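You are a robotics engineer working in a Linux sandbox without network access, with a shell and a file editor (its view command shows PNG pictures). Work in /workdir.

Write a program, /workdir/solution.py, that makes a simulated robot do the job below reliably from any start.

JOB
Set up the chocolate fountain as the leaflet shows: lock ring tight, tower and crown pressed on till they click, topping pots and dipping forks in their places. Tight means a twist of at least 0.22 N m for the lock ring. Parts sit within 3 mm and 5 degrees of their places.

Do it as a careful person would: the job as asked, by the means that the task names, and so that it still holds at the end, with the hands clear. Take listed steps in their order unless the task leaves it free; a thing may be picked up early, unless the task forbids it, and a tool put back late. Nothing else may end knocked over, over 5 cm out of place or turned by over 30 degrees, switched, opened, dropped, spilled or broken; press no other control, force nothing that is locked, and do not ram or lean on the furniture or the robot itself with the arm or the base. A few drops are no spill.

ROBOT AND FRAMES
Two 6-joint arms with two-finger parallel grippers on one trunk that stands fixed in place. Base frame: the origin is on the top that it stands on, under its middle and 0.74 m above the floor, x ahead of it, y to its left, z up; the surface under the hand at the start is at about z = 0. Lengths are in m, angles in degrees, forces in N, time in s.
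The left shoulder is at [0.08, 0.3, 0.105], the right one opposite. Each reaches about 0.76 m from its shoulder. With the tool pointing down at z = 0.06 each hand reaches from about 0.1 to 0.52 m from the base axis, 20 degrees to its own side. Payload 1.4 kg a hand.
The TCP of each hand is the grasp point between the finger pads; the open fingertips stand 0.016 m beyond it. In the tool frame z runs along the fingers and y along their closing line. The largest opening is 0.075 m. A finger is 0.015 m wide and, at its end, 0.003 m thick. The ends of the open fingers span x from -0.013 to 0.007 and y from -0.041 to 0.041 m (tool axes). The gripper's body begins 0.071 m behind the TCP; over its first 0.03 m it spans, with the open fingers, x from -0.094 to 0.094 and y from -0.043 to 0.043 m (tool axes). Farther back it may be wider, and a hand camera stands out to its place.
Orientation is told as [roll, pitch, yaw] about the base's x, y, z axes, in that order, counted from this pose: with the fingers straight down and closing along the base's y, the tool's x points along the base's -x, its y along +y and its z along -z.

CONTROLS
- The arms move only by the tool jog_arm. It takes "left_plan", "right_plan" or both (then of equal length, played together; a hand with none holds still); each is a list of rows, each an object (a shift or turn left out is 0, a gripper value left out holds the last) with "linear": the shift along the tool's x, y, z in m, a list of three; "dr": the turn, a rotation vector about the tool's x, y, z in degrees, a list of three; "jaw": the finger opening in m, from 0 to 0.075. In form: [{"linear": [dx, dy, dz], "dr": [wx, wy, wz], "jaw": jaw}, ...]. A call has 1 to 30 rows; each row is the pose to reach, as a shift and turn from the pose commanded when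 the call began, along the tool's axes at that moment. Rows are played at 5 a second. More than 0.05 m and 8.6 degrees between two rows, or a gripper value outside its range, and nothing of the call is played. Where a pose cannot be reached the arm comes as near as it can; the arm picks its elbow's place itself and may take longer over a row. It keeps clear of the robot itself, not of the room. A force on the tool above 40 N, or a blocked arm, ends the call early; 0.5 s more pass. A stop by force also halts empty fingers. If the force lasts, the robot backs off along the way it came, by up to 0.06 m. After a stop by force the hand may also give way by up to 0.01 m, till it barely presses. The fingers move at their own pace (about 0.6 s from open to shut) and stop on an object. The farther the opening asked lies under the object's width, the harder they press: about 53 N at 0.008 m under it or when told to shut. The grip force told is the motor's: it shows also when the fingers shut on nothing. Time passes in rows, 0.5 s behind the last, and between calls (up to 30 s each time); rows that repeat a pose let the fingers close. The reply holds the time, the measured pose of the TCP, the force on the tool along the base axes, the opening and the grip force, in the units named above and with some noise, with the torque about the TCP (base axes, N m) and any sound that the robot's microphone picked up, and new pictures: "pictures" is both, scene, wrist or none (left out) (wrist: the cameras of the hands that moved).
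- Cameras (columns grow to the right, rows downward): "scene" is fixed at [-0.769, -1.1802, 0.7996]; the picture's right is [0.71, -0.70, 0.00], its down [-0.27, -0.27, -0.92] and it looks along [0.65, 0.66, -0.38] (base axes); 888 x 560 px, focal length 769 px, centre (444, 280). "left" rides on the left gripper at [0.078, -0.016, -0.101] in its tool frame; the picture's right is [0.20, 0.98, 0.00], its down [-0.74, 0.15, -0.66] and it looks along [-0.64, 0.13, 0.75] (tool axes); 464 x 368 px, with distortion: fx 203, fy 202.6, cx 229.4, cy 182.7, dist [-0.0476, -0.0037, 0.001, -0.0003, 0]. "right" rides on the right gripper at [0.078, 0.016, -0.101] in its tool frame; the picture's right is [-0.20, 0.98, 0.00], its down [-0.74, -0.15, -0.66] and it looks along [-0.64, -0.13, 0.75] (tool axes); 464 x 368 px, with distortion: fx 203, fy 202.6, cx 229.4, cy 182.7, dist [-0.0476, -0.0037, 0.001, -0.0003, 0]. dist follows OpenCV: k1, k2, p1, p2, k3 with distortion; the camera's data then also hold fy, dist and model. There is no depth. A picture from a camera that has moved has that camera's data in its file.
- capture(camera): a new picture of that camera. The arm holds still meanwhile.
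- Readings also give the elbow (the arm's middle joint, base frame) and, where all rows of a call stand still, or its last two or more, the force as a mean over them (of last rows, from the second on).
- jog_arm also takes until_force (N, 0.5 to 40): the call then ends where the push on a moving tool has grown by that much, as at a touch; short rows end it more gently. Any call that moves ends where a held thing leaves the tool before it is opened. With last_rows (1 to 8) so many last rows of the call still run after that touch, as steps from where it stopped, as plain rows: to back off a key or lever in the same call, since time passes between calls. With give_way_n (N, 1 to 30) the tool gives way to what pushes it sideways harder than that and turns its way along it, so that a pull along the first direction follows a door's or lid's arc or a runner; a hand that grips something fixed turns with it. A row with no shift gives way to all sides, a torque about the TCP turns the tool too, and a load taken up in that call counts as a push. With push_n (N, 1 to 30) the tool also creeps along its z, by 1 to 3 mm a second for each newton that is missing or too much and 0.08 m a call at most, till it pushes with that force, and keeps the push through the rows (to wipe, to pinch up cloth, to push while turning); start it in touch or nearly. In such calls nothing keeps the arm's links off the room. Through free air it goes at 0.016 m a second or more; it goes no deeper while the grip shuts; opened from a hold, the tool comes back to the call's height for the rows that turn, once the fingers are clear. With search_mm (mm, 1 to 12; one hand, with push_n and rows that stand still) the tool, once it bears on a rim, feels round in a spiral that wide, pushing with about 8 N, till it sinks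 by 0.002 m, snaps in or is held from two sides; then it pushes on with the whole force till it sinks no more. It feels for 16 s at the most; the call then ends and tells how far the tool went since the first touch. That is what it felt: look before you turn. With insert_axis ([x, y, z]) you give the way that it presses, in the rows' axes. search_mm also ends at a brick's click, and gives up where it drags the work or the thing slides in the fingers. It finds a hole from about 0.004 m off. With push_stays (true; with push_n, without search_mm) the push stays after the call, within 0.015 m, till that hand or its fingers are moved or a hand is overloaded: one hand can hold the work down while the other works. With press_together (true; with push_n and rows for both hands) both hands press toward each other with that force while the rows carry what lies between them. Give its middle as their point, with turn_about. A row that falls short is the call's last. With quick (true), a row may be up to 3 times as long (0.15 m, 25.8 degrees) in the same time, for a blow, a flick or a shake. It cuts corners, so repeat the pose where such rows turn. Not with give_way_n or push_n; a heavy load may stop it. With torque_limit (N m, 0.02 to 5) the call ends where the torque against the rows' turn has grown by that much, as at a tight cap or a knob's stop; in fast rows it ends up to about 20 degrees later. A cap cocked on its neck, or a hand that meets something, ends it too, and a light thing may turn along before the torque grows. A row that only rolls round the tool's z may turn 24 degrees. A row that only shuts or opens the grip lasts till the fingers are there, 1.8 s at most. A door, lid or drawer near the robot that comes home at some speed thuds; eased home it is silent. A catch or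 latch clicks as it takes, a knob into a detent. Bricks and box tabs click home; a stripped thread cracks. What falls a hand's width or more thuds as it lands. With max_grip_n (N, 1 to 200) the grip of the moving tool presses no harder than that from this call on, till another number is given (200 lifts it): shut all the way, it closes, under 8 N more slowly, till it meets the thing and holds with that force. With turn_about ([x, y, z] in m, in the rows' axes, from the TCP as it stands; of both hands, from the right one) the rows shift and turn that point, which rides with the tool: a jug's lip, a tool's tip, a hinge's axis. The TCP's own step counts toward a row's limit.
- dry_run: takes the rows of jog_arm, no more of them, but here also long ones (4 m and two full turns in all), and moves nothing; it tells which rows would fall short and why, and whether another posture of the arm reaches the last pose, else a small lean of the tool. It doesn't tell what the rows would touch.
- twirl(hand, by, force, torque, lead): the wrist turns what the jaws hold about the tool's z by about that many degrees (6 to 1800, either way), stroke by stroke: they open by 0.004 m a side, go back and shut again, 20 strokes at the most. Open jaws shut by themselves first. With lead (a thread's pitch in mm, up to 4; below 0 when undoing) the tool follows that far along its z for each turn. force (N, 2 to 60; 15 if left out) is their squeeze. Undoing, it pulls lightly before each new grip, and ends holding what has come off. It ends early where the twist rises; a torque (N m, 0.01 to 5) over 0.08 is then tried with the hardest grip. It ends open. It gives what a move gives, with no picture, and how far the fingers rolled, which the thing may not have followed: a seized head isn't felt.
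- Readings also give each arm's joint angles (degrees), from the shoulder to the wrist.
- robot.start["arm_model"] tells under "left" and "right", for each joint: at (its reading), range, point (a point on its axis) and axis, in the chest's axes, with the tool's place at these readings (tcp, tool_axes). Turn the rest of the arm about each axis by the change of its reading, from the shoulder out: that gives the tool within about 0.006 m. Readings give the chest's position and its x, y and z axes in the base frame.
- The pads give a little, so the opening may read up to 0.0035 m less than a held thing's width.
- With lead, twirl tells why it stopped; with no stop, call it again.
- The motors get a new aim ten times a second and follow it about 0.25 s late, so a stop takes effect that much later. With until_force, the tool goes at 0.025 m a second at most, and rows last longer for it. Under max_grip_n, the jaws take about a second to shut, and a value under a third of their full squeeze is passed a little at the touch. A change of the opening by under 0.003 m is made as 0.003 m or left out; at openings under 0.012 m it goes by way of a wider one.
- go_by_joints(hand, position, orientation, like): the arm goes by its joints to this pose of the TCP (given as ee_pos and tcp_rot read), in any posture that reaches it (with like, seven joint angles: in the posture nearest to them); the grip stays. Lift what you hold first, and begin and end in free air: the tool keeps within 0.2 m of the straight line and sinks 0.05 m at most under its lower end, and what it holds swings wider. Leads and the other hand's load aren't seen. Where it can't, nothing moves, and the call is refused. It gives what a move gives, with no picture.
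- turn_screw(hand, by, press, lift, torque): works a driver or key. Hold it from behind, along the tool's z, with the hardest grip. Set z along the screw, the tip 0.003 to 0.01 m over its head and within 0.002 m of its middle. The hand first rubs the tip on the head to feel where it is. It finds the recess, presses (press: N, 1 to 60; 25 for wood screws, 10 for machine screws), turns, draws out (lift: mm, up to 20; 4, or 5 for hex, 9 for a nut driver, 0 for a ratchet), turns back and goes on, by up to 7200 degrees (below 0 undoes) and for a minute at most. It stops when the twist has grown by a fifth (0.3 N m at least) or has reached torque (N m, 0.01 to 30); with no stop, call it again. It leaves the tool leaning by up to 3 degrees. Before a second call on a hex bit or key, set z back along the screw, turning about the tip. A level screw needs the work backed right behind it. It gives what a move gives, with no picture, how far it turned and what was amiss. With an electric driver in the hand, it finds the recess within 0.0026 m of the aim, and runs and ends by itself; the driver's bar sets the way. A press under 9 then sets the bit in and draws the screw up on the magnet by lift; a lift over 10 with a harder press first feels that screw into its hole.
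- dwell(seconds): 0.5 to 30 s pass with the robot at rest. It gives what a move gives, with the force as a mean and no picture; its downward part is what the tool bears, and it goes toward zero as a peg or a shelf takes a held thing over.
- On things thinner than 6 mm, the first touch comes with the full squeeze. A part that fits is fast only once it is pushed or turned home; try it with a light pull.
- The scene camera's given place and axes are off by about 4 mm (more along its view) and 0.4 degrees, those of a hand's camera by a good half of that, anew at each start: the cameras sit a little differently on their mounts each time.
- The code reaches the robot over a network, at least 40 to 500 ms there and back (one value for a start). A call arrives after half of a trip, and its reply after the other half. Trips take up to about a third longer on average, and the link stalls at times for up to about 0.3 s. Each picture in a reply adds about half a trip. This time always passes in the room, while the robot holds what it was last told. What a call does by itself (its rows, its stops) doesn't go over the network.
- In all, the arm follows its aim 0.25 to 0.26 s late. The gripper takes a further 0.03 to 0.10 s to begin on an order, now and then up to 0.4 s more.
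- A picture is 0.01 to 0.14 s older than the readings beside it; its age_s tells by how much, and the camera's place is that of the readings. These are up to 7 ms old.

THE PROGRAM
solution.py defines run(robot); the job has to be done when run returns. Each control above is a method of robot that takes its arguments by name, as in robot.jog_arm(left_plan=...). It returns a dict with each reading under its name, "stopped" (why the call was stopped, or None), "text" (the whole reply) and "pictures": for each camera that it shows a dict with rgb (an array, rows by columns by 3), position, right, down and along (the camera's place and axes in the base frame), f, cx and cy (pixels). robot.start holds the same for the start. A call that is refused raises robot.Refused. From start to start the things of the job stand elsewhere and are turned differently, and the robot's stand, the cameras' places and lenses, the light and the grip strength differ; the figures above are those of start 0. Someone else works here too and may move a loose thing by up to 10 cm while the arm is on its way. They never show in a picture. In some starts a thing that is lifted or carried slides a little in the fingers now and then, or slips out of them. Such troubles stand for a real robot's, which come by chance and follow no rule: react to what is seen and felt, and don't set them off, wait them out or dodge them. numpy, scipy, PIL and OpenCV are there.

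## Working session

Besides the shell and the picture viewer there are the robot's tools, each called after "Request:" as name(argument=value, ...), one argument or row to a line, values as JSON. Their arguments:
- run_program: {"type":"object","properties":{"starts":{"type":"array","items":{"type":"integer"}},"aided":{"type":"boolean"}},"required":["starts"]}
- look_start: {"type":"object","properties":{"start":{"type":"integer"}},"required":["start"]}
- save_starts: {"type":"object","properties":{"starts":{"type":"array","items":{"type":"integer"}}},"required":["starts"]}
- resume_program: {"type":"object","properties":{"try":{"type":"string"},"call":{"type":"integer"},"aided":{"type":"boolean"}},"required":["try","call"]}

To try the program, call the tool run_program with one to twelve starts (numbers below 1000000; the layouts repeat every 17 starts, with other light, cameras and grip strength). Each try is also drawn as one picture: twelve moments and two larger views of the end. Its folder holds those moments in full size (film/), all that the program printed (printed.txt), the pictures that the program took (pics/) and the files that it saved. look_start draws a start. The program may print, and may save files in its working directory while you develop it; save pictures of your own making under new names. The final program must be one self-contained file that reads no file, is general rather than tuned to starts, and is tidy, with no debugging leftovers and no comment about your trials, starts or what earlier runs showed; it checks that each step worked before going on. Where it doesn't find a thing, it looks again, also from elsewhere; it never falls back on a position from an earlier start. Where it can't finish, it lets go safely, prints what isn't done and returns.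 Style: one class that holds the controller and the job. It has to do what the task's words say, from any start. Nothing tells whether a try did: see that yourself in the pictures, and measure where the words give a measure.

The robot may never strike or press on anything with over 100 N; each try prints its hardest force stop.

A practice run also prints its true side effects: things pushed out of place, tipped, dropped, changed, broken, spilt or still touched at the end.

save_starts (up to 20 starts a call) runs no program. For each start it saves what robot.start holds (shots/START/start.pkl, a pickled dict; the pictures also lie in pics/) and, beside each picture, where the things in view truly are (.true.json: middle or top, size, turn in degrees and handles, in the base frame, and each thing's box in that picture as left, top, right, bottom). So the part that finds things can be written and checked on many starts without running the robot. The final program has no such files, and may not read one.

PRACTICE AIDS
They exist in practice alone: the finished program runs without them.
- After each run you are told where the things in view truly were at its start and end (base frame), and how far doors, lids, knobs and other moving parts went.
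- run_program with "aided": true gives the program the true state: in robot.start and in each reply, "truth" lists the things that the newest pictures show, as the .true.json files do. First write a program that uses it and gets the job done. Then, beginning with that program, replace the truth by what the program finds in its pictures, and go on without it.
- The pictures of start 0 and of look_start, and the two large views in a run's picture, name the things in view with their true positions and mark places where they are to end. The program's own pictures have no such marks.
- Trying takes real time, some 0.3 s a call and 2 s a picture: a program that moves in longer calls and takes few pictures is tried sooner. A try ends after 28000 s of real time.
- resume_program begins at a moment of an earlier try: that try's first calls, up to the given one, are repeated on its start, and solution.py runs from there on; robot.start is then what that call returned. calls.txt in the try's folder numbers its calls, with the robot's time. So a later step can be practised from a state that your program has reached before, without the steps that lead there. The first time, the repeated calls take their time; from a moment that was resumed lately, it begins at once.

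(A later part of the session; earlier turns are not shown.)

Request:
run_program(
  starts=[17,35,19,21,43,49],
  aided=true,
)

```text
start 17: the program ran to its end; ended at 274 s after 143 calls; force stops 0; side effects: none; picture: runs/031_start17/film.png
truly, at the start (base frame, m): fountain base middle [0.227, 0.022, 0.06], turned -105.0 degrees; fountain basin middle [0.277, 0.324, 0.023], turned 47.0 degrees; auger middle [0.41, -0.105, 0.07], turned -90.0 degrees; large tier middle [0.295, -0.225, 0.023], turned -90.0 degrees; medium tier middle [0.34, -0.346, 0.022], turned -90.0 degrees; small tier middle [0.405, -0.267, 0.021], turned -90.0 degrees; pink topping pot middle [0.483, 0.308, 0.024], turned -54.0 degrees; white topping pot middle [0.523, 0.441, 0.022], turned 40.0 degrees; red dipping fork middle [0.482, -0.372, 0.066], turned -90.0 degrees; teal dipping fork middle [0.482, -0.288, 0.066], turned -90.0 degrees; yellow dipping fork middle [0.482, -0.33, 0.066], turned -90.0 degrees; lock ring middle [0.47, 0.173, 0.019], turned -101.0 degrees; fountain tower middle [0.458, -0.152, 0.029], turned 97.0 degrees; fountain crown middle [0.438, 0.049, 0.019], turned 37.0 degrees; fork holder middle [0.482, -0.33, 0.023], turned 0.0 degrees; pink t-shirt middle [0.316, -0.529, 0.032], its own corners (two of the hem, then the upper outer ends) [[0.32, -0.608, 0.001], [0.312, -0.536, 0.001], [0.414, -0.48, 0.001], [0.239, -0.584, 0.001]], the middle of its top edge [0.338, -0.445, 0.005], 20% lying open
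truly, at the end (base frame, m): fountain base middle [0.227, 0.022, 0.06], turned -105.0 degrees; fountain basin middle [0.227, 0.022, 0.093], turned -30.0 degrees; auger middle [0.409, -0.105, 0.07], turned -90.0 degrees; large tier middle [0.295, -0.225, 0.023], turned -90.0 degrees; medium tier middle [0.34, -0.346, 0.022], turned -90.0 degrees; small tier middle [0.405, -0.267, 0.021], turned -90.0 degrees; pink topping pot middle [0.483, 0.308, 0.024], turned -54.0 degrees; white topping pot middle [0.523, 0.441, 0.022], turned 40.0 degrees; red dipping fork middle [0.482, -0.372, 0.066], turned -90.0 degrees; teal dipping fork middle [0.482, -0.288, 0.066], turned -90.0 degrees; yellow dipping fork middle [0.482, -0.33, 0.066], turned -90.0 degrees; lock ring middle [0.227, 0.022, 0.098], turned -137.0 degrees; fountain tower middle [0.437, -0.153, 0.029], turned 178.0 degrees; fountain crown middle [0.438, 0.049, 0.019], turned 37.0 degrees; pink t-shirt middle [0.316, -0.529, 0.032], its own corners (two of the hem, then the upper outer ends) [[0.32, -0.608, 0.001], [0.312, -0.536, 0.001], [0.414, -0.48, 0.001], [0.239, -0.584, 0.001]], the middle of its top edge [0.338, -0.445, 0.005], 20% lying open; fork holder middle [0.482, -0.33, 0.023], turned 0.0 degrees
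Not done: lock ring, auger, tower, large tier, medium tier, small tier, crown, white pot, pink pot, yellow fork, teal fork, red fork

start 35: the program ran to its end; ended at 968 s after 503 calls; force stops 0; side effects: none; picture: runs/031_start35/film.png
truly, at the start (base frame, m): fountain base middle [0.242, 0.106, 0.06], turned -13.0 degrees; fountain basin middle [0.217, 0.398, 0.023], turned 95.0 degrees; auger middle [0.41, -0.055, 0.07], turned -90.0 degrees; large tier middle [0.295, -0.175, 0.023], turned -90.0 degrees; medium tier middle [0.34, -0.296, 0.022], turned -90.0 degrees; small tier middle [0.405, -0.217, 0.021], turned -90.0 degrees; pink topping pot middle [0.483, 0.379, 0.024], turned -136.0 degrees; white topping pot middle [0.4, 0.439, 0.024], turned 75.0 degrees; red dipping fork middle [0.482, -0.322, 0.066], turned -90.0 degrees; teal dipping fork middle [0.482, -0.238, 0.066], turned -90.0 degrees; yellow dipping fork middle [0.482, -0.28, 0.066], turned -90.0 degrees; lock ring middle [0.483, 0.111, 0.019], turned 10.0 degrees; fountain tower middle [0.487, -0.018, 0.029], turned -81.0 degrees; fountain crown middle [0.414, 0.271, 0.019], turned 150.0 degrees; fork holder middle [0.482, -0.28, 0.023], turned 0.0 degrees; pink t-shirt middle [0.316, -0.479, 0.032], its own corners (two of the hem, then the upper outer ends) [[0.32, -0.558, 0.001], [0.312, -0.486, 0.001], [0.414, -0.43, 0.001], [0.239, -0.534, 0.001]], the middle of its top edge [0.338, -0.395, 0.005], 20% lying open
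truly, at the end (base frame, m): fountain base middle [0.242, 0.107, 0.06], turned -13.0 degrees; fountain basin middle [0.241, 0.106, 0.093], turned -7.0 degrees; auger middle [0.242, 0.107, 0.158], turned -87.0 degrees; large tier middle [0.241, 0.107, 0.128], turned -98.0 degrees; medium tier middle [0.242, 0.107, 0.159], turned 63.0 degrees; small tier middle [0.309, -0.077, 0.021], turned 25.0 degrees; pink topping pot middle [0.483, 0.379, 0.024], turned -136.0 degrees; red dipping fork middle [0.482, -0.322, 0.066], turned -90.0 degrees; teal dipping fork middle [0.482, -0.238, 0.066], turned -90.0 degrees; yellow dipping fork middle [0.482, -0.28, 0.066], turned -90.0 degrees; lock ring middle [0.242, 0.107, 0.092], turned 159.0 degrees; fountain tower middle [0.242, 0.106, 0.155], turned 33.0 degrees; fountain crown middle [0.414, 0.271, 0.019], turned 149.0 degrees; pink t-shirt middle [0.316, -0.479, 0.032], its own corners (two of the hem, then the upper outer ends) [[0.32, -0.558, 0.001], [0.312, -0.486, 0.001], [0.414, -0.43, 0.001], [0.239, -0.534, 0.001]], the middle of its top edge [0.338, -0.395, 0.005], 20% lying open; fork holder middle [0.482, -0.28, 0.023], turned 0.0 degrees; red checked napkin middle [0.343, 0.613, 0.02], its own corners [[0.238, 0.636, 0.001], [0.293, 0.562, 0.001], [0.304, 0.533, 0.001], [0.455, 0.683, 0.001]], 26% lying open
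Not done: small tier, crown, white pot, pink pot, yellow fork, teal fork, red fork

start 19: the program ran to its end; ended at 1477 s after 716 calls; force stops 0; side effects: none; picture: runs/031_start19/film.png
truly, at the start (base frame, m): fountain base middle [0.198, 0.025, 0.06], turned -81.0 degrees; fountain basin middle [0.267, 0.347, 0.023], turned 113.0 degrees; auger middle [0.407, -0.112, 0.07], turned -90.0 degrees; large tier middle [0.293, -0.233, 0.023], turned -90.0 degrees; medium tier middle [0.339, -0.354, 0.022], turned -90.0 degrees; small tier middle [0.403, -0.274, 0.021], turned -90.0 degrees; pink topping pot middle [0.443, 0.313, 0.024], turned -90.0 degrees; white topping pot middle [0.408, 0.429, 0.024], turned -178.0 degrees; red dipping fork middle [0.481, -0.378, 0.066], turned -90.0 degrees; teal dipping fork middle [0.48, -0.294, 0.066], turned -90.0 degrees; yellow dipping fork middle [0.481, -0.336, 0.066], turned -90.0 degrees; lock ring middle [0.435, 0.033, 0.019], turned 77.0 degrees; fountain tower middle [0.366, -0.051, 0.029], turned 163.0 degrees; fountain crown middle [0.478, 0.22, 0.019], turned 179.0 degrees; fork holder middle [0.481, -0.336, 0.023], turned 0.0 degrees; pink t-shirt middle [0.316, -0.529, 0.032], its own corners (two of the hem, then the upper outer ends) [[0.32, -0.608, 0.001], [0.312, -0.536, 0.001], [0.414, -0.48, 0.001], [0.239, -0.584, 0.001]], the middle of its top edge [0.338, -0.445, 0.005], 20% lying open
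truly, at the end (base frame, m): fountain base middle [0.198, 0.025, 0.06], turned -81.0 degrees; fountain basin middle [0.197, 0.026, 0.093], turned 103.0 degrees; large tier middle [0.198, 0.025, 0.128], turned -125.0 degrees; medium tier middle [0.198, 0.026, 0.159], turned 90.0 degrees; small tier middle [0.197, 0.025, 0.19], turned -28.0 degrees; pink topping pot middle [0.144, 0.14, 0.034], turned 1.0 degrees; white topping pot middle [0.212, 0.152, 0.034], turned 32.0 degrees; red dipping fork middle [0.481, -0.378, 0.066], turned -90.0 degrees; teal dipping fork middle [0.173, -0.224, 0.011], turned 68.0 degrees; yellow dipping fork middle [0.259, -0.094, 0.073], turned -41.0 degrees; lock ring middle [0.198, 0.025, 0.092], turned 41.0 degrees; fountain tower middle [0.198, 0.025, 0.155], turned 161.0 degrees; fountain crown middle [0.198, 0.025, 0.218], turned 145.0 degrees; pink t-shirt middle [0.316, -0.529, 0.032], its own corners (two of the hem, then the upper outer ends) [[0.32, -0.608, 0.001], [0.312, -0.536, 0.001], [0.414, -0.48, 0.001], [0.239, -0.584, 0.001]], the middle of its top edge [0.338, -0.445, 0.005], 20% lying open; red checked napkin middle [0.343, 0.563, 0.02], its own corners [[0.238, 0.586, 0.001], [0.293, 0.512, 0.001], [0.304, 0.483, 0.001], [0.455, 0.633, 0.001]], 26% lying open; fork holder middle [0.481, -0.336, 0.023], turned 0.0 degrees
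Not done: teal fork, red fork

start 21: the program ran to its end; ended at 469 s after 233 calls; force stops 0; side effects: none; picture: runs/031_start21/film.png
truly, at the start (base frame, m): fountain base middle [0.275, 0.03, 0.06], turned -90.0 degrees; fountain basin middle [0.27, 0.328, 0.023], turned -154.0 degrees; auger middle [0.41, -0.105, 0.07], turned -90.0 degrees; large tier middle [0.295, -0.225, 0.023], turned -90.0 degrees; medium tier middle [0.34, -0.346, 0.022], turned -90.0 degrees; small tier middle [0.405, -0.267, 0.021], turned -90.0 degrees; pink topping pot middle [0.528, 0.287, 0.021], turned -90.0 degrees; white topping pot middle [0.423, 0.376, 0.024], turned -4.0 degrees; red dipping fork middle [0.482, -0.372, 0.066], turned -90.0 degrees; teal dipping fork middle [0.482, -0.288, 0.066], turned -90.0 degrees; yellow dipping fork middle [0.482, -0.33, 0.066], turned -90.0 degrees; lock ring middle [0.387, 0.038, 0.019], turned 168.0 degrees; fountain tower middle [0.477, -0.156, 0.029], turned -30.0 degrees; fountain crown middle [0.48, 0.14, 0.019], turned 85.0 degrees; fork holder middle [0.482, -0.33, 0.023], turned 0.0 degrees; pink t-shirt middle [0.316, -0.529, 0.032], its own corners (two of the hem, then the upper outer ends) [[0.32, -0.608, 0.001], [0.312, -0.536, 0.001], [0.414, -0.48, 0.001], [0.239, -0.584, 0.001]], the middle of its top edge [0.338, -0.445, 0.005], 20% lying open
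truly, at the end (base frame, m): fountain base middle [0.275, 0.03, 0.06], turned -90.0 degrees; fountain basin middle [0.274, 0.031, 0.093], turned 130.0 degrees; auger middle [0.41, -0.105, 0.07], turned -90.0 degrees; large tier middle [0.295, -0.225, 0.023], turned -90.0 degrees; medium tier middle [0.34, -0.346, 0.022], turned -90.0 degrees; small tier middle [0.405, -0.267, 0.021], turned -90.0 degrees; pink topping pot middle [0.528, 0.287, 0.021], turned -90.0 degrees; white topping pot middle [0.423, 0.376, 0.024], turned -4.0 degrees; red dipping fork middle [0.482, -0.372, 0.066], turned -90.0 degrees; teal dipping fork middle [0.482, -0.288, 0.066], turned -90.0 degrees; yellow dipping fork middle [0.482, -0.33, 0.066], turned -90.0 degrees; lock ring middle [0.387, 0.038, 0.019], turned 168.0 degrees; fountain tower middle [0.452, -0.219, 0.029], turned 111.0 degrees; fountain crown middle [0.48, 0.14, 0.019], turned 85.0 degrees; pink t-shirt middle [0.316, -0.529, 0.032], its own corners (two of the hem, then the upper outer ends) [[0.32, -0.608, 0.001], [0.312, -0.536, 0.001], [0.414, -0.48, 0.001], [0.239, -0.584, 0.001]], the middle of its top edge [0.338, -0.445, 0.005], 20% lying open; red checked napkin middle [0.343, 0.563, 0.02], its own corners [[0.238, 0.586, 0.001], [0.293, 0.512, 0.001], [0.304, 0.483, 0.001], [0.455, 0.633, 0.001]], 26% lying open
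Not done: lock ring, auger, tower, large tier, medium tier, small tier, crown, white pot, pink pot, yellow fork, teal fork, red fork

start 43: the program ran to its end; ended at 1322 s after 677 calls; force stops 0; side effects: none; picture: runs/031_start43/film.png
truly, at the start (base frame, m): fountain base middle [0.225, -0.02, 0.06], turned -90.0 degrees; fountain basin middle [0.272, 0.297, 0.023], turned 93.0 degrees; auger middle [0.36, -0.155, 0.07], turned -90.0 degrees; large tier middle [0.245, -0.275, 0.023], turned -90.0 degrees; medium tier middle [0.29, -0.396, 0.022], turned -90.0 degrees; small tier middle [0.419, -0.253, 0.021], turned 94.0 degrees; pink topping pot middle [0.418, 0.251, 0.024], turned 77.0 degrees; white topping pot middle [0.473, 0.372, 0.022], turned 118.0 degrees; red dipping fork middle [0.432, -0.422, 0.066], turned -90.0 degrees; teal dipping fork middle [0.432, -0.338, 0.066], turned -90.0 degrees; yellow dipping fork middle [0.432, -0.38, 0.066], turned -90.0 degrees; lock ring middle [0.428, 0.142, 0.019], turned -121.0 degrees; fountain tower middle [0.446, -0.061, 0.029], turned 81.0 degrees; fountain crown middle [0.363, 0.007, 0.019], turned -170.0 degrees; fork holder middle [0.432, -0.38, 0.023], turned 0.0 degrees; red checked napkin middle [0.293, 0.513, 0.02], its own corners [[0.188, 0.536, 0.001], [0.243, 0.462, 0.001], [0.254, 0.433, 0.001], [0.405, 0.583, 0.001]], 26% lying open
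truly, at the end (base frame, m): fountain base middle [0.225, -0.02, 0.06], turned -90.0 degrees; fountain basin middle [0.224, -0.02, 0.093], turned 25.0 degrees; large tier middle [0.225, -0.02, 0.128], turned -23.0 degrees; medium tier middle [0.225, -0.019, 0.159], turned 52.0 degrees; small tier middle [0.225, -0.02, 0.209], turned 143.0 degrees; pink topping pot middle [0.418, 0.251, 0.024], turned 77.0 degrees; white topping pot middle [0.474, 0.372, 0.022], turned 118.0 degrees; red dipping fork middle [0.432, -0.422, 0.066], turned -90.0 degrees; teal dipping fork middle [0.432, -0.338, 0.066], turned -90.0 degrees; yellow dipping fork middle [0.432, -0.38, 0.066], turned -90.0 degrees; lock ring middle [0.225, -0.02, 0.092], turned 174.0 degrees; fountain tower middle [0.225, -0.02, 0.155], turned -25.0 degrees; fountain crown middle [0.363, 0.007, 0.019], turned -170.0 degrees; red checked napkin middle [0.293, 0.513, 0.02], its own corners [[0.188, 0.536, 0.001], [0.243, 0.462, 0.001], [0.254, 0.433, 0.001], [0.405, 0.583, 0.001]], 26% lying open; fork holder middle [0.432, -0.38, 0.023], turned 0.0 degrees; pink t-shirt middle [0.266, -0.579, 0.032], its own corners (two of the hem, then the upper outer ends) [[0.27, -0.658, 0.001], [0.262, -0.586, 0.001], [0.364, -0.53, 0.001], [0.189, -0.634, 0.001]], the middle of its top edge [0.288, -0.495, 0.005], 20% lying open
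Not done: small tier, crown, white pot, pink pot, yellow fork, teal fork, red fork

start 49: the program ran to its end; ended at 274 s after 133 calls; force stops 0; side effects: none; picture: runs/031_start49/film.png
truly, at the start (base frame, m): fountain base middle [0.289, -0.081, 0.06], turned -9.0 degrees; fountain basin middle [0.218, 0.236, 0.023], turned 80.0 degrees; auger middle [0.41, -0.205, 0.07], turned -90.0 degrees; large tier middle [0.295, -0.325, 0.023], turned -90.0 degrees; medium tier middle [0.353, -0.474, 0.022], turned -91.0 degrees; small tier middle [0.405, -0.367, 0.021], turned -90.0 degrees; pink topping pot middle [0.523, 0.222, 0.022], turned -107.0 degrees; white topping pot middle [0.41, 0.302, 0.024], turned 119.0 degrees; red dipping fork middle [0.482, -0.472, 0.066], turned -90.0 degrees; teal dipping fork middle [0.482, -0.388, 0.066], turned -90.0 degrees; yellow dipping fork middle [0.482, -0.43, 0.066], turned -90.0 degrees; lock ring middle [0.353, 0.052, 0.019], turned -180.0 degrees; fountain tower middle [0.465, -0.267, 0.029], turned 48.0 degrees; fountain crown middle [0.394, 0.15, 0.019], turned -154.0 degrees; pink t-shirt middle [0.316, -0.629, 0.032], its own corners (two of the hem, then the upper outer ends) [[0.32, -0.708, 0.001], [0.312, -0.636, 0.001], [0.414, -0.58, 0.001], [0.239, -0.684, 0.001]], the middle of its top edge [0.338, -0.545, 0.005], 20% lying open; red checked napkin middle [0.343, 0.463, 0.02], its own corners [[0.238, 0.486, 0.001], [0.293, 0.412, 0.001], [0.304, 0.383, 0.001], [0.455, 0.533, 0.001]], 26% lying open
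truly, at the end (base frame, m): fountain base middle [0.289, -0.081, 0.06], turned -9.0 degrees; fountain basin middle [0.289, -0.081, 0.093], turned 5.0 degrees; auger middle [0.41, -0.205, 0.07], turned -90.0 degrees; large tier middle [0.295, -0.325, 0.023], turned -90.0 degrees; small tier middle [0.405, -0.367, 0.021], turned -90.0 degrees; pink topping pot middle [0.523, 0.222, 0.022], turned -107.0 degrees; white topping pot middle [0.41, 0.302, 0.024], turned 119.0 degrees; red dipping fork middle [0.482, -0.472, 0.066], turned -90.0 degrees; teal dipping fork middle [0.482, -0.388, 0.066], turned -90.0 degrees; yellow dipping fork middle [0.482, -0.43, 0.066], turned -90.0 degrees; lock ring middle [0.289, -0.081, 0.098], turned 117.0 degrees; fountain tower middle [0.449, -0.251, 0.029], turned 130.0 degrees; fountain crown middle [0.394, 0.15, 0.019], turned -154.0 degrees; red checked napkin middle [0.343, 0.463, 0.02], its own corners [[0.238, 0.486, 0.001], [0.293, 0.412, 0.001], [0.304, 0.383, 0.001], [0.455, 0.533, 0.001]], 26% lying open; fork holder middle [0.482, -0.43, 0.023], turned 0.0 degrees; pink t-shirt middle [0.316, -0.629, 0.032], its own corners (two of the hem, then the upper outer ends) [[0.32, -0.708, 0.001], [0.312, -0.636, 0.001], [0.414, -0.58, 0.001], [0.239, -0.684, 0.001]], the middle of its top edge [0.338, -0.545, 0.005], 20% lying open
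Not done: lock ring, auger, tower, large tier, medium tier, small tier, crown, white pot, pink pot, yellow fork, teal fork, red fork
```

```bash
cd /workdir; awk 'NR%6==1' /tmp/mon.txt | head -14; pkill -f mon.sh; W=200 dev/log 031_start17; W=200 dev/log 031_start49 | tail -22;  W=200 dev/log 031_start21 | tail -n +2 | head -70
```

```text
/workdir/runs/031_start17
[87] SEARCH basin 60/60 5s 
[87] SEARCH auger 50/20 20s 
[87] SEARCH large tier 40/22 2s 
[87] SEARCH medium tier 52/26 3s 
[87] SEARCH small tier 51/27 2s 
[87] SEARCH lock ring 76/75 2s 
[87] SEARCH pink pot 61/41 2s 
[87] SEARCH yellow fork 59/0 1s 
[87] SEARCH teal fork 52/0 1s 
[87] SEARCH red fork 45/0 1s 
[87] SEARCH tower 50/32 39s 
[87] SEARCH crown 75/27 3s 
[87] SEARCH white pot 62/21 2s 
[87] CK prepare True t=173 wall 467 cpu 101 rss 336
[87] fetch basin False ('left', 23, 0, 6)
[95] gap 4.8 6 [0.6 0.8 -0.2 -0.5 -0. 0.1]
[103] align 2.8 -1.5 0.4 [-2.7 0.5 112.5] lean 0.4 true [-5 0 114] 2
[107] align 0.3 0.5 0.4 [-0. -0.2 114.5] lean 0.4 true [-2 -1 116] 2
[109] sink 10 [1.4 10.5 0.2] [-0.4, 1.1, -2.3] [1.4 0.3 103.5] lean 0.2 true [-1 0 105] 2
[111] sink 0 [1.3 0.9 0.2] [-1.0, -0.8, -0.9] [1.3 -0.1 93.9] lean 0.2 true [-1 0 95] 2
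[115] released [0.6, 0.6]
[115] INSTALL basin True [0. 0. 93.] lean 0.0 true [0 0 93] 0
[115] CK basin t=236 wall 565 cpu 108 rss 336
[115] fetch lock ring False ('left', 20, 15, 46.8)
[125] gap 45.4 46.8 [1.1 0.2 1.8 -0.1 0.3 -0.3]
[132] align 1.2 -0.5 0.1 [-0.7 0.9 109.5] lean 0.1 true [-1 1 111] 1
[136] align 0.7 1.8 0.2 [0.4 -0.6 111.8] lean 0.2 true [-1 -1 113] 0
[138] sink 7 [0.8 5.2 0.1] [-1.6, 2.0, -0.4] [0.6 0.5 97.2] lean 0.1 true [0 0 99] 1
[142] released [0.69, 0.68]
[142] INSTALL lock ring False [0.4 0.5 96.3] lean 0.4 true [0 0 98] 0
[142] CK lock ring t=269 wall 628 cpu 116 rss 336
[143] CK end t=274 wall 633 cpu 116 rss 336
[83] SEARCH red fork 53/0 1s 
[83] SEARCH tower 54/26 44s 
[83] SEARCH crown 80/44 2s 
[83] SEARCH white pot 61/21 3s 
[83] CK prepare True t=168 wall 456 cpu 103 rss 324
[83] fetch basin False ('left', 23, 0, 6)
[91] gap 4.6 6 [0.9 1.9 1. -0.6 0.1 0.3]
[99] align 1.4 -1.5 0.3 [-1.4 0.2 112.5] lean 0.3 true [-3 -1 111] 2
[103] align 1.1 -0.2 0.6 [-0.2 -1.2 113.8] lean 0.6 true [-2 -3 112] 2
[105] sink 10 [1.5 7. 0.9] [-1.3, -1.0, -1.2] [-0.1 1.3 100. ] lean 0.9 true [-1 0 98] 2
[107] sink 0 [1.9 0.4 1.4] [0.2, -0.6, 0.9] [0.6 1.4 93.4] lean 1.4 true [0 -1 93] 0
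[111] released [0.61, 0.6]
[111] INSTALL basin True [0. 0. 93.] lean 0.0 true [0 -1 93] 0
[111] CK basin t=234 wall 561 cpu 111 rss 324
[111] fetch lock ring False ('left', 18, 15, 46.8)
[119] gap 45.6 46.8 [0.2 -0.2 1.2 0.1 -0. -0.1]
[126] align 0.8 0.1 0.4 [0.3 -0.6 110.1] lean 0.4 true [-1 0 110] 0
[128] sink 7 [1.3 6.4 0.3] [1.3, -2.0, 1.4] [0.9 -0.9 98.4] lean 0.3 true [0 0 98] 0
[132] released [0.71, 0.72]
[132] INSTALL lock ring False [0.7 -0.9 97.3] lean 0.3 true [0 0 98] 0
[132] CK lock ring t=268 wall 634 cpu 122 rss 324
[133] CK end t=274 wall 641 cpu 122 rss 324
[81] SEARCH basin 54/54 4s 
[81] SEARCH auger 58/31 19s 
[81] SEARCH large tier 43/21 3s 
[81] SEARCH medium tier 54/17 3s 
[81] SEARCH small tier 49/23 3s 
[81] SEARCH lock ring 69/69 2s WRONG [123.9 10.6 19. ] lean 0.3 true [112 8 19] 0
[81] SEARCH pink pot 47/45 1s 
[81] SEARCH yellow fork 55/0 1s 
[81] SEARCH teal fork 47/0 1s 
[81] SEARCH red fork 65/0 1s 
[81] SEARCH tower 49/21 47s 
[81] SEARCH crown 72/71 2s 
[81] SEARCH white pot 63/54 3s 
[81] CK prepare True t=163 wall 471 cpu 117 rss 331
[81] fetch basin False ('left', 23, 0, 6)
[88] gap 4.4 6 [2.7 2.1 0.7 -1.1 0.6 -0.3]
[96] align 0.9 -3.1 0.6 [-0.6 0.4 110.9] lean 0.6 true [-5 0 114] 2
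[100] align 1.0 -0.6 0.1 [-0.8 -0.6 113.4] lean 0.1 true [-5 -1 117] 2
[102] sink 10 [1.5 14.6 0.8] [-0.4, -0.2, 0.4] [1.2 -0.6 107.6] lean 0.8 true [-3 -1 111] 1
[104] sink 10 [2.3 11.9 0.3] [-0.2, -0.3, -1.1] [3.4 0.1 104.9] lean 0.3 true [-1 0 109] 1
[106] sink 0 [2.5 1.9 0.5] [0.3, -0.4, -1.6] [3.5 0.4 94.9] lean 0.5 true [-1 0 98] 1
[110] released [0.59, 0.59]
[110] INSTALL basin True [0. 0. 93.] lean 0.0 true [-1 1 93] 0
[110] CK basin t=229 wall 576 cpu 124 rss 331
[110] fetch lock ring False ('left', 13, 0, 46.8)
[112] l lock ring: NO unseen [112.4 7.6 19. ] lean 0.0 true [112 8 19] 0
[112] l lock ring: NO unseen [112.4 7.6 19. ] lean 0.0 true [112 8 19] 0
[113] FORGET lock ring
[125] SEARCH lock ring 55/56 1s 
[125] fetch lock ring False ('left', 14, 0, 46.8)
[127] l lock ring: NO unseen [113.9 18.5 19.1] lean 0.1 true [112 8 19] 0
[127] l lock ring: NO unseen [113.9 18.5 19.1] lean 0.1 true [112 8 19] 0
[128] FORGET lock ring
[139] SEARCH lock ring 56/56 1s 
[139] fetch lock ring False ('left', 14, 0, 46.8)
[141] l lock ring: NO unseen [111.3 10.5 18.7] lean 0.2 true [112 8 19] 0
[141] l lock ring: NO unseen [111.3 10.5 18.7] lean 0.2 true [112 8 19] 0
[142] FORGET lock ring
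[154] SEARCH lock ring 61/57 1s 
[154] fetch lock ring False ('left', 14, 0, 46.8)
[156] l lock ring: NO unseen [113.4 10.7 18.7] lean 0.1 true [112 8 19] 0
[156] l lock ring: NO unseen [113.4 10.7 18.7] lean 0.1 true [112 8 19] 0
[157] FORGET lock ring
[171] SEARCH lock ring 64/59 1s 
[171] fetch lock ring False ('left', 14, 0, 46.8)
[173] l lock ring: NO unseen [113.4 10.6 19. ] lean 0.3 true [112 8 19] 0
[173] l lock ring: NO unseen [113.4 10.6 19. ] lean 0.3 true [112 8 19] 0
[174] FORGET lock ring
[186] SEARCH lock ring 54/51 2s 
[186] fetch lock ring False ('left', 15, 0, 46.8)
[188] l lock ring: NO unseen [113.7 10.9 19. ] lean 0.4 true [112 8 19] 0
[188] l lock ring: NO unseen [113.7 10.9 19. ] lean 0.4 true [112 8 19] 0
[189] FORGET lock ring
[202] SEARCH lock ring 63/64 2s 
[202] fetch lock ring False ('left', 15, 0, 46.8)
[204] l lock ring: NO unseen [116.4 18.7 18.9] lean 0.3 true [112 8 19] 0
[204] l lock ring: NO unseen [116.4 18.7 18.9] lean 0.3 true [112 8 19] 0
[205] FORGET lock ring
[217] SEARCH lock ring 64/63 2s 
[217] fetch lock ring False ('left', 15, 0, 46.8)
[219] l lock ring: NO unseen [113.4 10.6 19.1] lean 0.1 true [112 8 19] 0
[219] l lock ring: NO unseen [113.4 10.6 19.1] lean 0.1 true [112 8 19] 0
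[220] FORGET lock ring
[232] SEARCH lock ring 57/55 2s 
[232] INSTALL lock ring False [113.3 8.6 18.9] lean 0.0 true [112 8 19] 0
[232] CK lock ring t=462 wall 911 cpu 159 rss 331
[233] CK end t=469 wall 921 cpu 159 rss 331awk: fatal: cannot open file `/tmp/mon.txt' for reading: No such file or directory
```

```bash
cd /workdir; W=170 dev/log 031_start35 | grep -v SEARCH | tail -n +3 | head -150
```

```text
[82] fetch basin False ('left', 23, 0, 6)
[90] gap 3.0 6 [0.8 2. 0.9 -0.5 0.4 -0.3]
[98] align 1.1 -1.7 0.1 [-1. -0.5 112.3] lean 0.1 true [-2 -1 112] 2
[102] align 0.3 0.3 0.4 [0. 0.3 114.3] lean 0.4 true [-2 -1 114] 1
[104] sink 10 [1.2 11.5 0.4] [0.1, 0.2, -1.4] [1.1 0.1 104.5] lean 0.4 true [-1 -1 105] 1
[106] sink 0 [1.3 1.9 0.4] [-0.3, -0.5, -0.9] [1.1 0.5 94.9] lean 0.4 true [-1 0 95] 1
[110] released [0.64, 0.64]
[110] INSTALL basin True [0. 0. 93.] lean 0.0 true [-1 0 93] 0
[110] CK basin t=225 wall 530 cpu 103 rss 318
[110] fetch lock ring False ('left', 19, 0, 46.8)
[121] gap 44.5 46.8 [0. -0.3 -1.4 -0. -0.1 -0.1]
[130] align 0.8 -1.1 0.4 [-0.7 0.2 108.9] lean 0.4 true [-1 0 109] 0
[132] sink 7 [0.2 5.5 0.4] [-0.1, -0.5, 0.8] [0.3 0.1 97.5] lean 0.4 true [0 0 98] 0
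[136] released [0.54, 0.53]
[149] stroke 29 [0.54, 0.88, 0.02] [54.9 -3.5 112. 67.6 84.2 -84.2] [0.2 0.8 96.4] lean 3.0 true [0 0 97] 0
[156] stroke 29 [-0.02, 0.06, 0.0] [55.9 -2.2 110.9 68.7 85.7 -83.6] [-0.1 0.5 95.8] lean 1.8 true [0 0 96] 0
[163] stroke 29 [0.35, 0.5, 0.04] [56.2 -2.4 111.6 68.2 86.3 -83.5] [-0.2 0.3 94.6] lean 1.3 true [0 0 95] 0
[170] stroke 29 [-0.14, 0.19, 0.03] [56.5 -1.9 111.5 68.1 86.6 -82.8] [-0.2 0.2 93.3] lean 1.0 true [0 0 93] 0
[177] stroke 29 [0.08, 0.2, 0.06] [56.3 -1.7 111.3 68.4 86.4 -83.1] [-0.2 0.1 92.2] lean 0.8 true [0 0 92] 0
[184] !! jog_arm stopped in row 8 (left hand): the torque grew by the amount asked; the commanded pose is now the measured one {'stopped in row 8 (left hand)': 'the torqu
[185] creep 0.28
[186] creep 0.24
[187] creep 0.5
[188] creep 0.76
[188] stroke 29 [-0.45, -0.09, 0.76] [38.1 1.8 108.5 68.1 86.8 59.1] [-0.1 0.2 91.2] lean 0.6 true [0 0 92] 0
[192] INSTALL lock ring True [-0. 0. 92.] lean 0.0 true [0 0 92] 0
[192] CK lock ring t=387 wall 934 cpu 117 rss 318
[192] fetch auger False ('left', 24, 30, 12.8)
[200] gap 11.0 12.8 [1.1 -0.1 0.7 -0.3 -0. 0. ]
[207] align 0.7 0.3 0.3 [-0. 0.5 177.3] lean 0.3 true [1 0 176] 1
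[209] sink 8 [0.2 6.1 0.5] [0.0, -0.7, 0.8] [0.1 -0.4 164.1] lean 0.5 true [1 -1 163] 1
[211] sink 0 [0.9 1.2 0.3] [-0.3, 1.0, 2.0] [0.6 -0.1 159.2] lean 0.3 true [1 0 158] 1
[215] released [0.68, 0.69]
[215] INSTALL auger True [-0. 0. 158.] lean 0.0 true [1 0 158] 0
[215] CK auger t=418 wall 1022 cpu 126 rss 318
[215] fetch tower True ('left', 12, 125, 31)
[217] l tower: NO 0.29 n225 s6 [246. -121.1 28. ] lean 94.4 true [192 -139 29] 95
[217] l tower: NO 0.22 n220 s4 [246. -121.1 28. ] lean 94.4 true [192 -139 29] 95
[218] FORGET tower
[233] fetch tower False ('right', 16, 85, 31)
[243] gap 30.4 31 [-0.2 -0.1 0.8 0.3 0. -0. ]
[251] align 1.4 -0.4 0.8 [-0.7 -0.1 265.6] lean 0.8 true [0 1 266] 0
[254] align 1.1 -0.0 0.5 [0.6 0.2 266. ] lean 0.5 true [1 1 266] 1
[257] align 0.7 0.3 0.4 [-0. -0.3 266.3] lean 0.4 true [1 0 266] 0
[259] sink 100 [2.5 91.2 1.3] [-0.8, -0.6, -1.3] [-0.5 -1.1 246.2] lean 1.3 true [0 0 246] 1
[262] align 0.4 0.5 0.2 [0.1 -0.1 167.5] lean 0.2 true [1 1 168] 1
[264] sink 1 [1.1 1. 0.5] [0.0, -1.0, 0.9] [0.4 -0.5 156. ] lean 0.5 true [0 1 156] 0
[268] released [0.66, 0.64]
[276] gap 30.2 31 [0.9 0.4 -1. -0. -0.3 -0. ]
[279] !! jog_arm None {'heard': 'snap'}
[279] pressed 24 snap [-2.1, -5.7, 21.6] [4.7 -1. 8.7 0.4 0.5 -0.3]
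[284] released [0.59, 0.6]
[284] INSTALL tower True [-0. 0. 155.] lean 0.0 true [0 0 155] 0
[284] CK tower t=546 wall 1295 cpu 161 rss 318
[284] fetch large tier False ('right', 20, 40, 47.2)
[294] gap 46.9 47.2 [-2.8 0.3 0.5 -0. -0.5 0. ]
[301] align 0.6 -0.3 0.2 [-0.5 -0.3 191.2] lean 0.2 true [-1 1 191] 0
[303] sink 53 [2.8 44.7 1. ] [0.2, 1.3, -0.1] [-1.7 -1.9 172.2] lean 1.0 true [-2 -1 172] 1
[307] align 1.7 2.8 0.4 [-0.6 1.6 163.3] lean 0.4 true [-1 2 163] 1
[311] align 0.4 -0.6 0.0 [-0.4 0. 159.9] lean 0.0 true [-1 1 160] 0
[315] released [0.76, 0.3]
[315] INSTALL large tier True [-0. 0. 127.5] lean 0.0 true [-1 1 128] 0
[315] CK large tier t=590 wall 1399 cpu 174 rss 318
[315] fetch medium tier False ('right', 11, 40, 42.2)
[323] gap 42.0 42.2 [-1.7 -0. -1.1 -0.2 -0.3 0.2]
[331] align 0.7 -1.6 0.4 [-0.6 -0.3 215.9] lean 0.4 true [-1 1 216] 1
[333] sink 48 [2.4 44.1 0.9] [0.1, 0.6, 0.2] [-1.3 -1.7 202.6] lean 1.0 true [-2 0 203] 0
[335] align 0.6 0.1 0.2 [-0.4 0.5 191.7] lean 0.2 true [-1 2 192] 1
[339] released [0.71, 0.23]
[339] INSTALL medium tier True [-0. 0. 158.5] lean 0.0 true [0 1 159] 0
[339] CK medium tier t=633 wall 1491 cpu 187 rss 318
[339] fetch small tier False ('right', 23, 40, 37.4)
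[344] r small tier: NO 0.44 n241 s1 [171.4 -320.7 18.6] lean 1.6 true [163 -323 21] 0
[347] gap 36.4 37.4 [-3.3 -0.4 -0.1 -0. -0.6 -0. ]
[355] align 1.1 -1.5 0.7 [-1.1 0.5 216. ] lean 0.7 true [-1 2 216] 1
[359] align 1.7 -1.0 0.3 [-1.5 0.8 216.5] lean 0.3 true [-2 2 217] 1
[361] align 0.6 0.0 0.3 [0. 0.5 217.5] lean 0.3 true [0 1 218] 2
[365] released [0.25, 0.28]
[365] FORGET small tier
[379] fetch small tier False ('left', 23, 40, 37.4)
[381] l small tier: NO 0.26 n241 s5 [0. 1. 209.] lean 0.0 true [0 1 209] 27
[381] l small tier: NO 0.31 n236 s9 [0. 1. 209.] lean 0.0 true [0 1 209] 27
[382] FORGET small tier
[393] fetch small tier False ('left', 23, 40, 37.4)
[395] l small tier: NO 0.22 n220 s1 [0. 1. 209.] lean 0.0 true [0 1 209] 27
[395] l small tier: NO 0.23 n232 s4 [0. 1. 209.] lean 0.0 true [0 1 209] 27
[396] FORGET small tier
[409] fetch small tier False ('left', 23, 40, 37.4)
[411] l small tier: NO 0.23 n241 s4 [0. 1. 209.] lean 0.0 true [0 1 209] 28
[411] l small tier: NO 0.26 n240 s2 [0. 1. 209.] lean 0.0 true [0 1 209] 28
[412] FORGET small tier
[425] fetch small tier False ('right', 23, 40, 37.4)
[428] r small tier: NO 0.21 n279 s9 [0. 1. 209.] lean 0.0 true [0 1 209] 28
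[428] r small tier: NO 0.22 n273 s5 [0. 1. 209.] lean 0.0 true [0 1 209] 28
[429] FORGET small tier
[442] fetch small tier False ('left', 23, 40, 37.4)
[444] l small tier: NO 0.30 n237 s2 [-1. 1. 210.] lean 0.0 true [-1 1 210] 41
[444] l small tier: NO 0.34 n236 s10 [-1. 1. 210.] lean 0.0 true [-1 1 210] 41
[445] FORGET small tier
[459] fetch small tier False ('left', 23, 40, 37.4)
[461] l small tier: NO 0.33 n234 s10 [-1. 1. 210.] lean 0.0 true [-1 1 210] 41
[461] l small tier: NO 0.40 n233 s9 [-1. 1. 210.] lean 0.0 true [-1 1 210] 41
[462] FORGET small tier
[470] !! jog_arm None {'heard': 'thud'}
[476] fetch small tier False ('left', 22, 30, 37.4)
[478] l small tier: NO 0.85 n234 s81 [-107. 59. 35.] lean 0.0 true [-107 59 35] 8
[484] gap 37.0 37.4 [-0.4 -0.7 0.3 -0.2 0. -0. ]
[486] INSTALL small tier False [-108.6 58.9 78.7] lean 7.1 true [-107 59 78] 7
[486] CK small tier t=938 wall 2032 cpu 255 rss 318
[492] align 1.2 -1.1 0.3 [71.1 -181.9 29.4] lean 0.3 true [69 -184 30] 0
[496] align 0.5 -1.2 0.2 [69.7 -182.4 29.3] lean 0.2 true [68 -184 30] 0
[498] sink -2 [0.9 -1.1 0.4] [0.4, -0.5, 3.2] [69.2 -182.3 19.4] lean 0.4 true [67 -184 21] 0
[502] released [0.89, 0.89]
[503] CK end t=968 wall 2099 cpu 263 rss 318
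```

```bash
cd /workdir; W=170 dev/log 031_start43 | grep -v SEARCH | awk '/CK auger/{p=1} p' | head -90 | grep -v "NO 0"; grep -h "WRONG\|SEARCH.* [0-3][0-9]/" runs/031*/dev.txt | cut -c1-100 | head -20
```

```text
[239] CK auger t=560 wall 1234 cpu 147 rss 333
[239] fetch tower False ('left', 9, -75, 31)
[249] gap 30.4 31 [-0.3 0.9 0.2 -0.4 0. 0.2]
[257] align 2.9 0.5 0.1 [2.4 -1.3 266.5] lean 0.1 true [2 -2 265] 0
[261] align 2.3 0.2 0.4 [1.7 -1.9 266.2] lean 0.4 true [2 -2 265] 1
[265] align 2.9 -0.7 0.6 [2.7 -2. 265.3] lean 0.6 true [2 -3 264] 1
[272] align 1.9 -0.3 0.5 [0.6 0.8 265.7] lean 0.5 true [-1 0 265] 1
[276] align 3.3 -0.9 0.3 [1.4 -0.8 265.1] lean 0.3 true [1 -2 264] 1
[280] align 3.3 0.3 0.2 [1.5 -0.7 266.4] lean 0.2 true [1 -2 265] 1
[287] align 2.4 -2.6 0.5 [2.7 -3.3 263.4] lean 0.5 true [2 -4 262] 1
[291] align 3.4 -2.9 0.6 [3.3 -4.2 263.1] lean 0.6 true [3 -5 262] 1
[295] align 3.8 -1.2 0.5 [2.6 -4.7 264.8] lean 0.5 true [3 -5 264] 1
[302] align 3.3 -3.2 0.7 [4.5 -0.6 262.8] lean 0.7 true [4 -1 262] 1
[306] align 3.6 -1.4 0.5 [4.4 -1. 264.6] lean 0.5 true [4 -2 263] 1
[310] align 3.9 0.1 0.3 [4. -0.8 266.1] lean 0.3 true [3 -2 265] 0
[317] align 3.7 -3.6 0.6 [2. -2.2 262.4] lean 0.6 true [1 -3 261] 1
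[321] align 3.9 1.2 0.1 [1.6 -2.4 267.2] lean 0.1 true [1 -3 266] 1
[325] align 2.8 0.4 0.4 [0.5 -2.3 266.4] lean 0.4 true [0 -3 265] 1
[332] align 3.9 -3.8 0.5 [5.1 -3.4 262.2] lean 0.5 true [4 -4 261] 1
[336] align 4.6 -0.4 0.4 [5.8 -3.3 265.6] lean 0.4 true [4 -5 265] 1
[340] align 2.5 -1.4 0.3 [4.1 -2.1 264.6] lean 0.3 true [3 -3 264] 1
[347] align 3.6 -1.8 0.4 [3. -0.2 264.2] lean 0.4 true [2 -1 263] 1
[351] align 3.1 -3.2 1.1 [3.3 -0.3 262.7] lean 1.1 true [2 -1 261] 1
[355] align 3.7 -0.9 0.4 [2.7 -0.3 265.1] lean 0.4 true [2 -1 264] 1
[362] align 3.1 -2.6 0.8 [2.5 -3.4 263.4] lean 0.8 true [1 -4 262] 1
[366] align 2.3 -1.1 0.3 [1.3 -2.7 264.9] lean 0.3 true [0 -4 264] 1
[370] align 2.7 -0.7 0.7 [1.9 -3.2 265.3] lean 0.7 true [1 -4 264] 1
[377] align 3.4 -2.0 0.3 [5.2 0.2 264. ] lean 0.3 true [4 -1 263] 1
[381] align 2.8 0.0 0.4 [4.3 -1.3 266. ] lean 0.4 true [4 -2 265] 1
[385] align 4.3 -0.9 0.6 [5.1 -2.1 265.1] lean 0.6 true [5 -3 264] 1
[392] align 2.7 1.1 0.2 [0.6 -0.6 267.1] lean 0.2 true [-1 -1 266] 0
[396] align 2.5 -1.2 0.5 [1.1 -0.5 264.8] lean 0.5 true [0 -1 264] 1
[400] align 3.1 2.5 0.6 [0.7 -0.3 268.5] lean 0.6 true [0 -1 267] 0
[407] align 2.7 0.5 0.2 [3. -2.8 266.5] lean 0.2 true [3 -3 265] 0
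[411] align 2.5 -3.0 0.5 [3.1 -3.5 263. ] lean 0.5 true [3 -4 262] 1
[415] align 2.7 -1.0 0.5 [3.3 -3.3 265. ] lean 0.5 true [3 -4 264] 1
[422] align 2.1 -2.8 0.2 [2.1 -0.2 263.2] lean 0.2 true [2 0 262] 1
[426] align 2.3 -3.4 0.6 [3. -0.2 262.6] lean 0.6 true [3 -1 262] 1
[430] align 2.2 0.6 0.2 [2.4 0.3 266.6] lean 0.2 true [2 0 265] 1
[432] sink 100 [2.1 94.9 0.9] [-3.1, -0.2, -2.0] [3.3 0.1 249.9] lean 0.9 true [3 -1 249] 1
[436] align 0.2 -1.3 0.4 [1.2 1.6 165.7] lean 0.4 true [1 0 165] 1
[438] sink 1 [0.6 2.4 0.7] [-0.1, 2.1, 1.5] [1.5 0.9 157.4] lean 0.7 true [1 0 156] 1
[442] released [0.63, 0.63]
[452] gap 30.1 31 [0.8 0.8 -0.1 0.3 0. -0.2]
[455] !! jog_arm None {'heard': 'snap'}
[455] pressed 24 snap [-4.0, 4.3, 21.2] [4.7 -0.4 9.2 0.5 0.7 0.2]
[460] released [0.67, 0.66]
[460] INSTALL tower True [0. 0. 155.] lean 0.0 true [0 0 155] 0
[460] CK tower t=835 wall 1832 cpu 171 rss 333
[460] fetch large tier False ('left', 18, 50, 47.2)
[471] gap 46.5 47.2 [-1.5 -1.2 -0.3 0.3 -0.2 -0. ]
[472] !! jog_arm stopped in row 6 (left hand): the held thing left the tool; the commanded pose is now the measured one {'stopped in row 6 (left hand)': 'the held thing l
[472] FORGET large tier
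[487] fetch large tier False ('right', 19, 30, 47.2)
[495] gap 45.6 47.2 [-1. 0.7 0.3 0.1 -0.2 0.1]
[503] align 0.6 -0.9 0.2 [-0.4 0.3 190.6] lean 0.2 true [1 3 190] 0
[505] sink 53 [2. 51.3 0.8] [0.3, 0.3, -0.3] [-0.5 -1.7 178.8] lean 0.8 true [1 0 178] 1
[508] align 0.4 0.0 0.1 [0.2 0.3 160.5] lean 0.1 true [1 2 160] 0
[512] released [0.67, 0.35]
[512] INSTALL large tier True [0. 0. 127.5] lean 0.0 true [0 0 128] 0
[512] CK large tier t=949 wall 2042 cpu 193 rss 333
[512] fetch medium tier False ('right', 16, 40, 42.2)
[519] gap 41.8 42.2 [-0.5 -0.3 0.1 0.1 -0.1 0. ]
[527] align 0.5 0.0 0.3 [0.2 -0.5 217.5] lean 0.3 true [1 1 217] 0
[529] sink 48 [2. 45.8 0.5] [-0.9, -1.1, -0.8] [-1.6 -0.9 204.3] lean 0.5 true [0 1 204] 0
[532] align 0.3 0.1 0.4 [-0.1 0.2 191.7] lean 0.4 true [1 2 192] 0
[536] released [0.74, 0.19]
[536] INSTALL medium tier True [0. 0. 158.5] lean 0.0 true [0 1 159] 0
[536] CK medium tier t=1000 wall 2142 cpu 208 rss 333
[536] fetch small tier False ('right', 24, 30, 37.4)
[545] gap 36.6 37.4 [-0.5 0.1 -0.2 -0.1 -0.2 -0.1]
[553] align 1.3 0.2 0.4 [0.9 1. 217.7] lean 0.4 true [2 3 217] 0
[556] align 0.6 -0.3 0.0 [-0.2 0.6 217.2] lean 0.0 true [1 2 217] 0
[560] released [0.23, 0.21]
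[560] FORGET small tier
[574] fetch small tier False ('right', 23, 40, 37.4)
[577] FORGET small tier
[592] fetch small tier False ('right', 23, 40, 37.4)
[595] FORGET small tier
[609] fetch small tier False ('right', 23, 40, 37.4)
[612] FORGET small tier
[625] fetch small tier False ('right', 23, 40, 37.4)
[85] SEARCH basin 60/61 5s WRONG [ 49.1 326.9  22.9] lean 0.3 true [ 69 322  23] 0
[85] SEARCH small tier 35/30 2s 
[85] SEARCH red fork 37/0 1s 
[81] SEARCH lock ring 69/69 2s WRONG [123.9  10.6  19. ] lean 0.3 true [112   8  19] 0
[379] SEARCH small tier 0/8 3s WRONG [0.242, 0.107, 0.209]
[393] SEARCH small tier 0/13 2s WRONG [0.242, 0.107, 0.209]
[409] SEARCH small tier 0/18 2s WRONG [0.242, 0.107, 0.209]
[425] SEARCH small tier 0/21 3s WRONG [0.242, 0.107, 0.209]
[442] SEARCH small tier 0/12 3s WRONG [0.241, 0.108, 0.21]
[459] SEARCH small tier 0/15 2s WRONG [0.241, 0.108, 0.21]
[476] SEARCH small tier 0/10 3s WRONG [0.135, 0.166, 0.035]
[574] SEARCH small tier 0/13 3s WRONG [0.226, -0.02, 0.209]
[592] SEARCH small tier 0/14 3s WRONG [0.226, -0.02, 0.209]
[609] SEARCH small tier 0/16 2s WRONG [0.226, -0.02, 0.209]
[625] SEARCH small tier 0/14 2s WRONG [0.226, -0.02, 0.209]
[641] SEARCH small tier 0/12 1s WRONG [0.226, -0.02, 0.209]
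[657] SEARCH small tier 0/13 2s WRONG [0.225, -0.02, 0.209]
[673] SEARCH small tier 0/19 2s WRONG [0.225, -0.02, 0.209]
[83] SEARCH pink pot 52/53 2s WRONG [234.9 316.5  19. ] lean 19.6 true [234 303  22] 19
```

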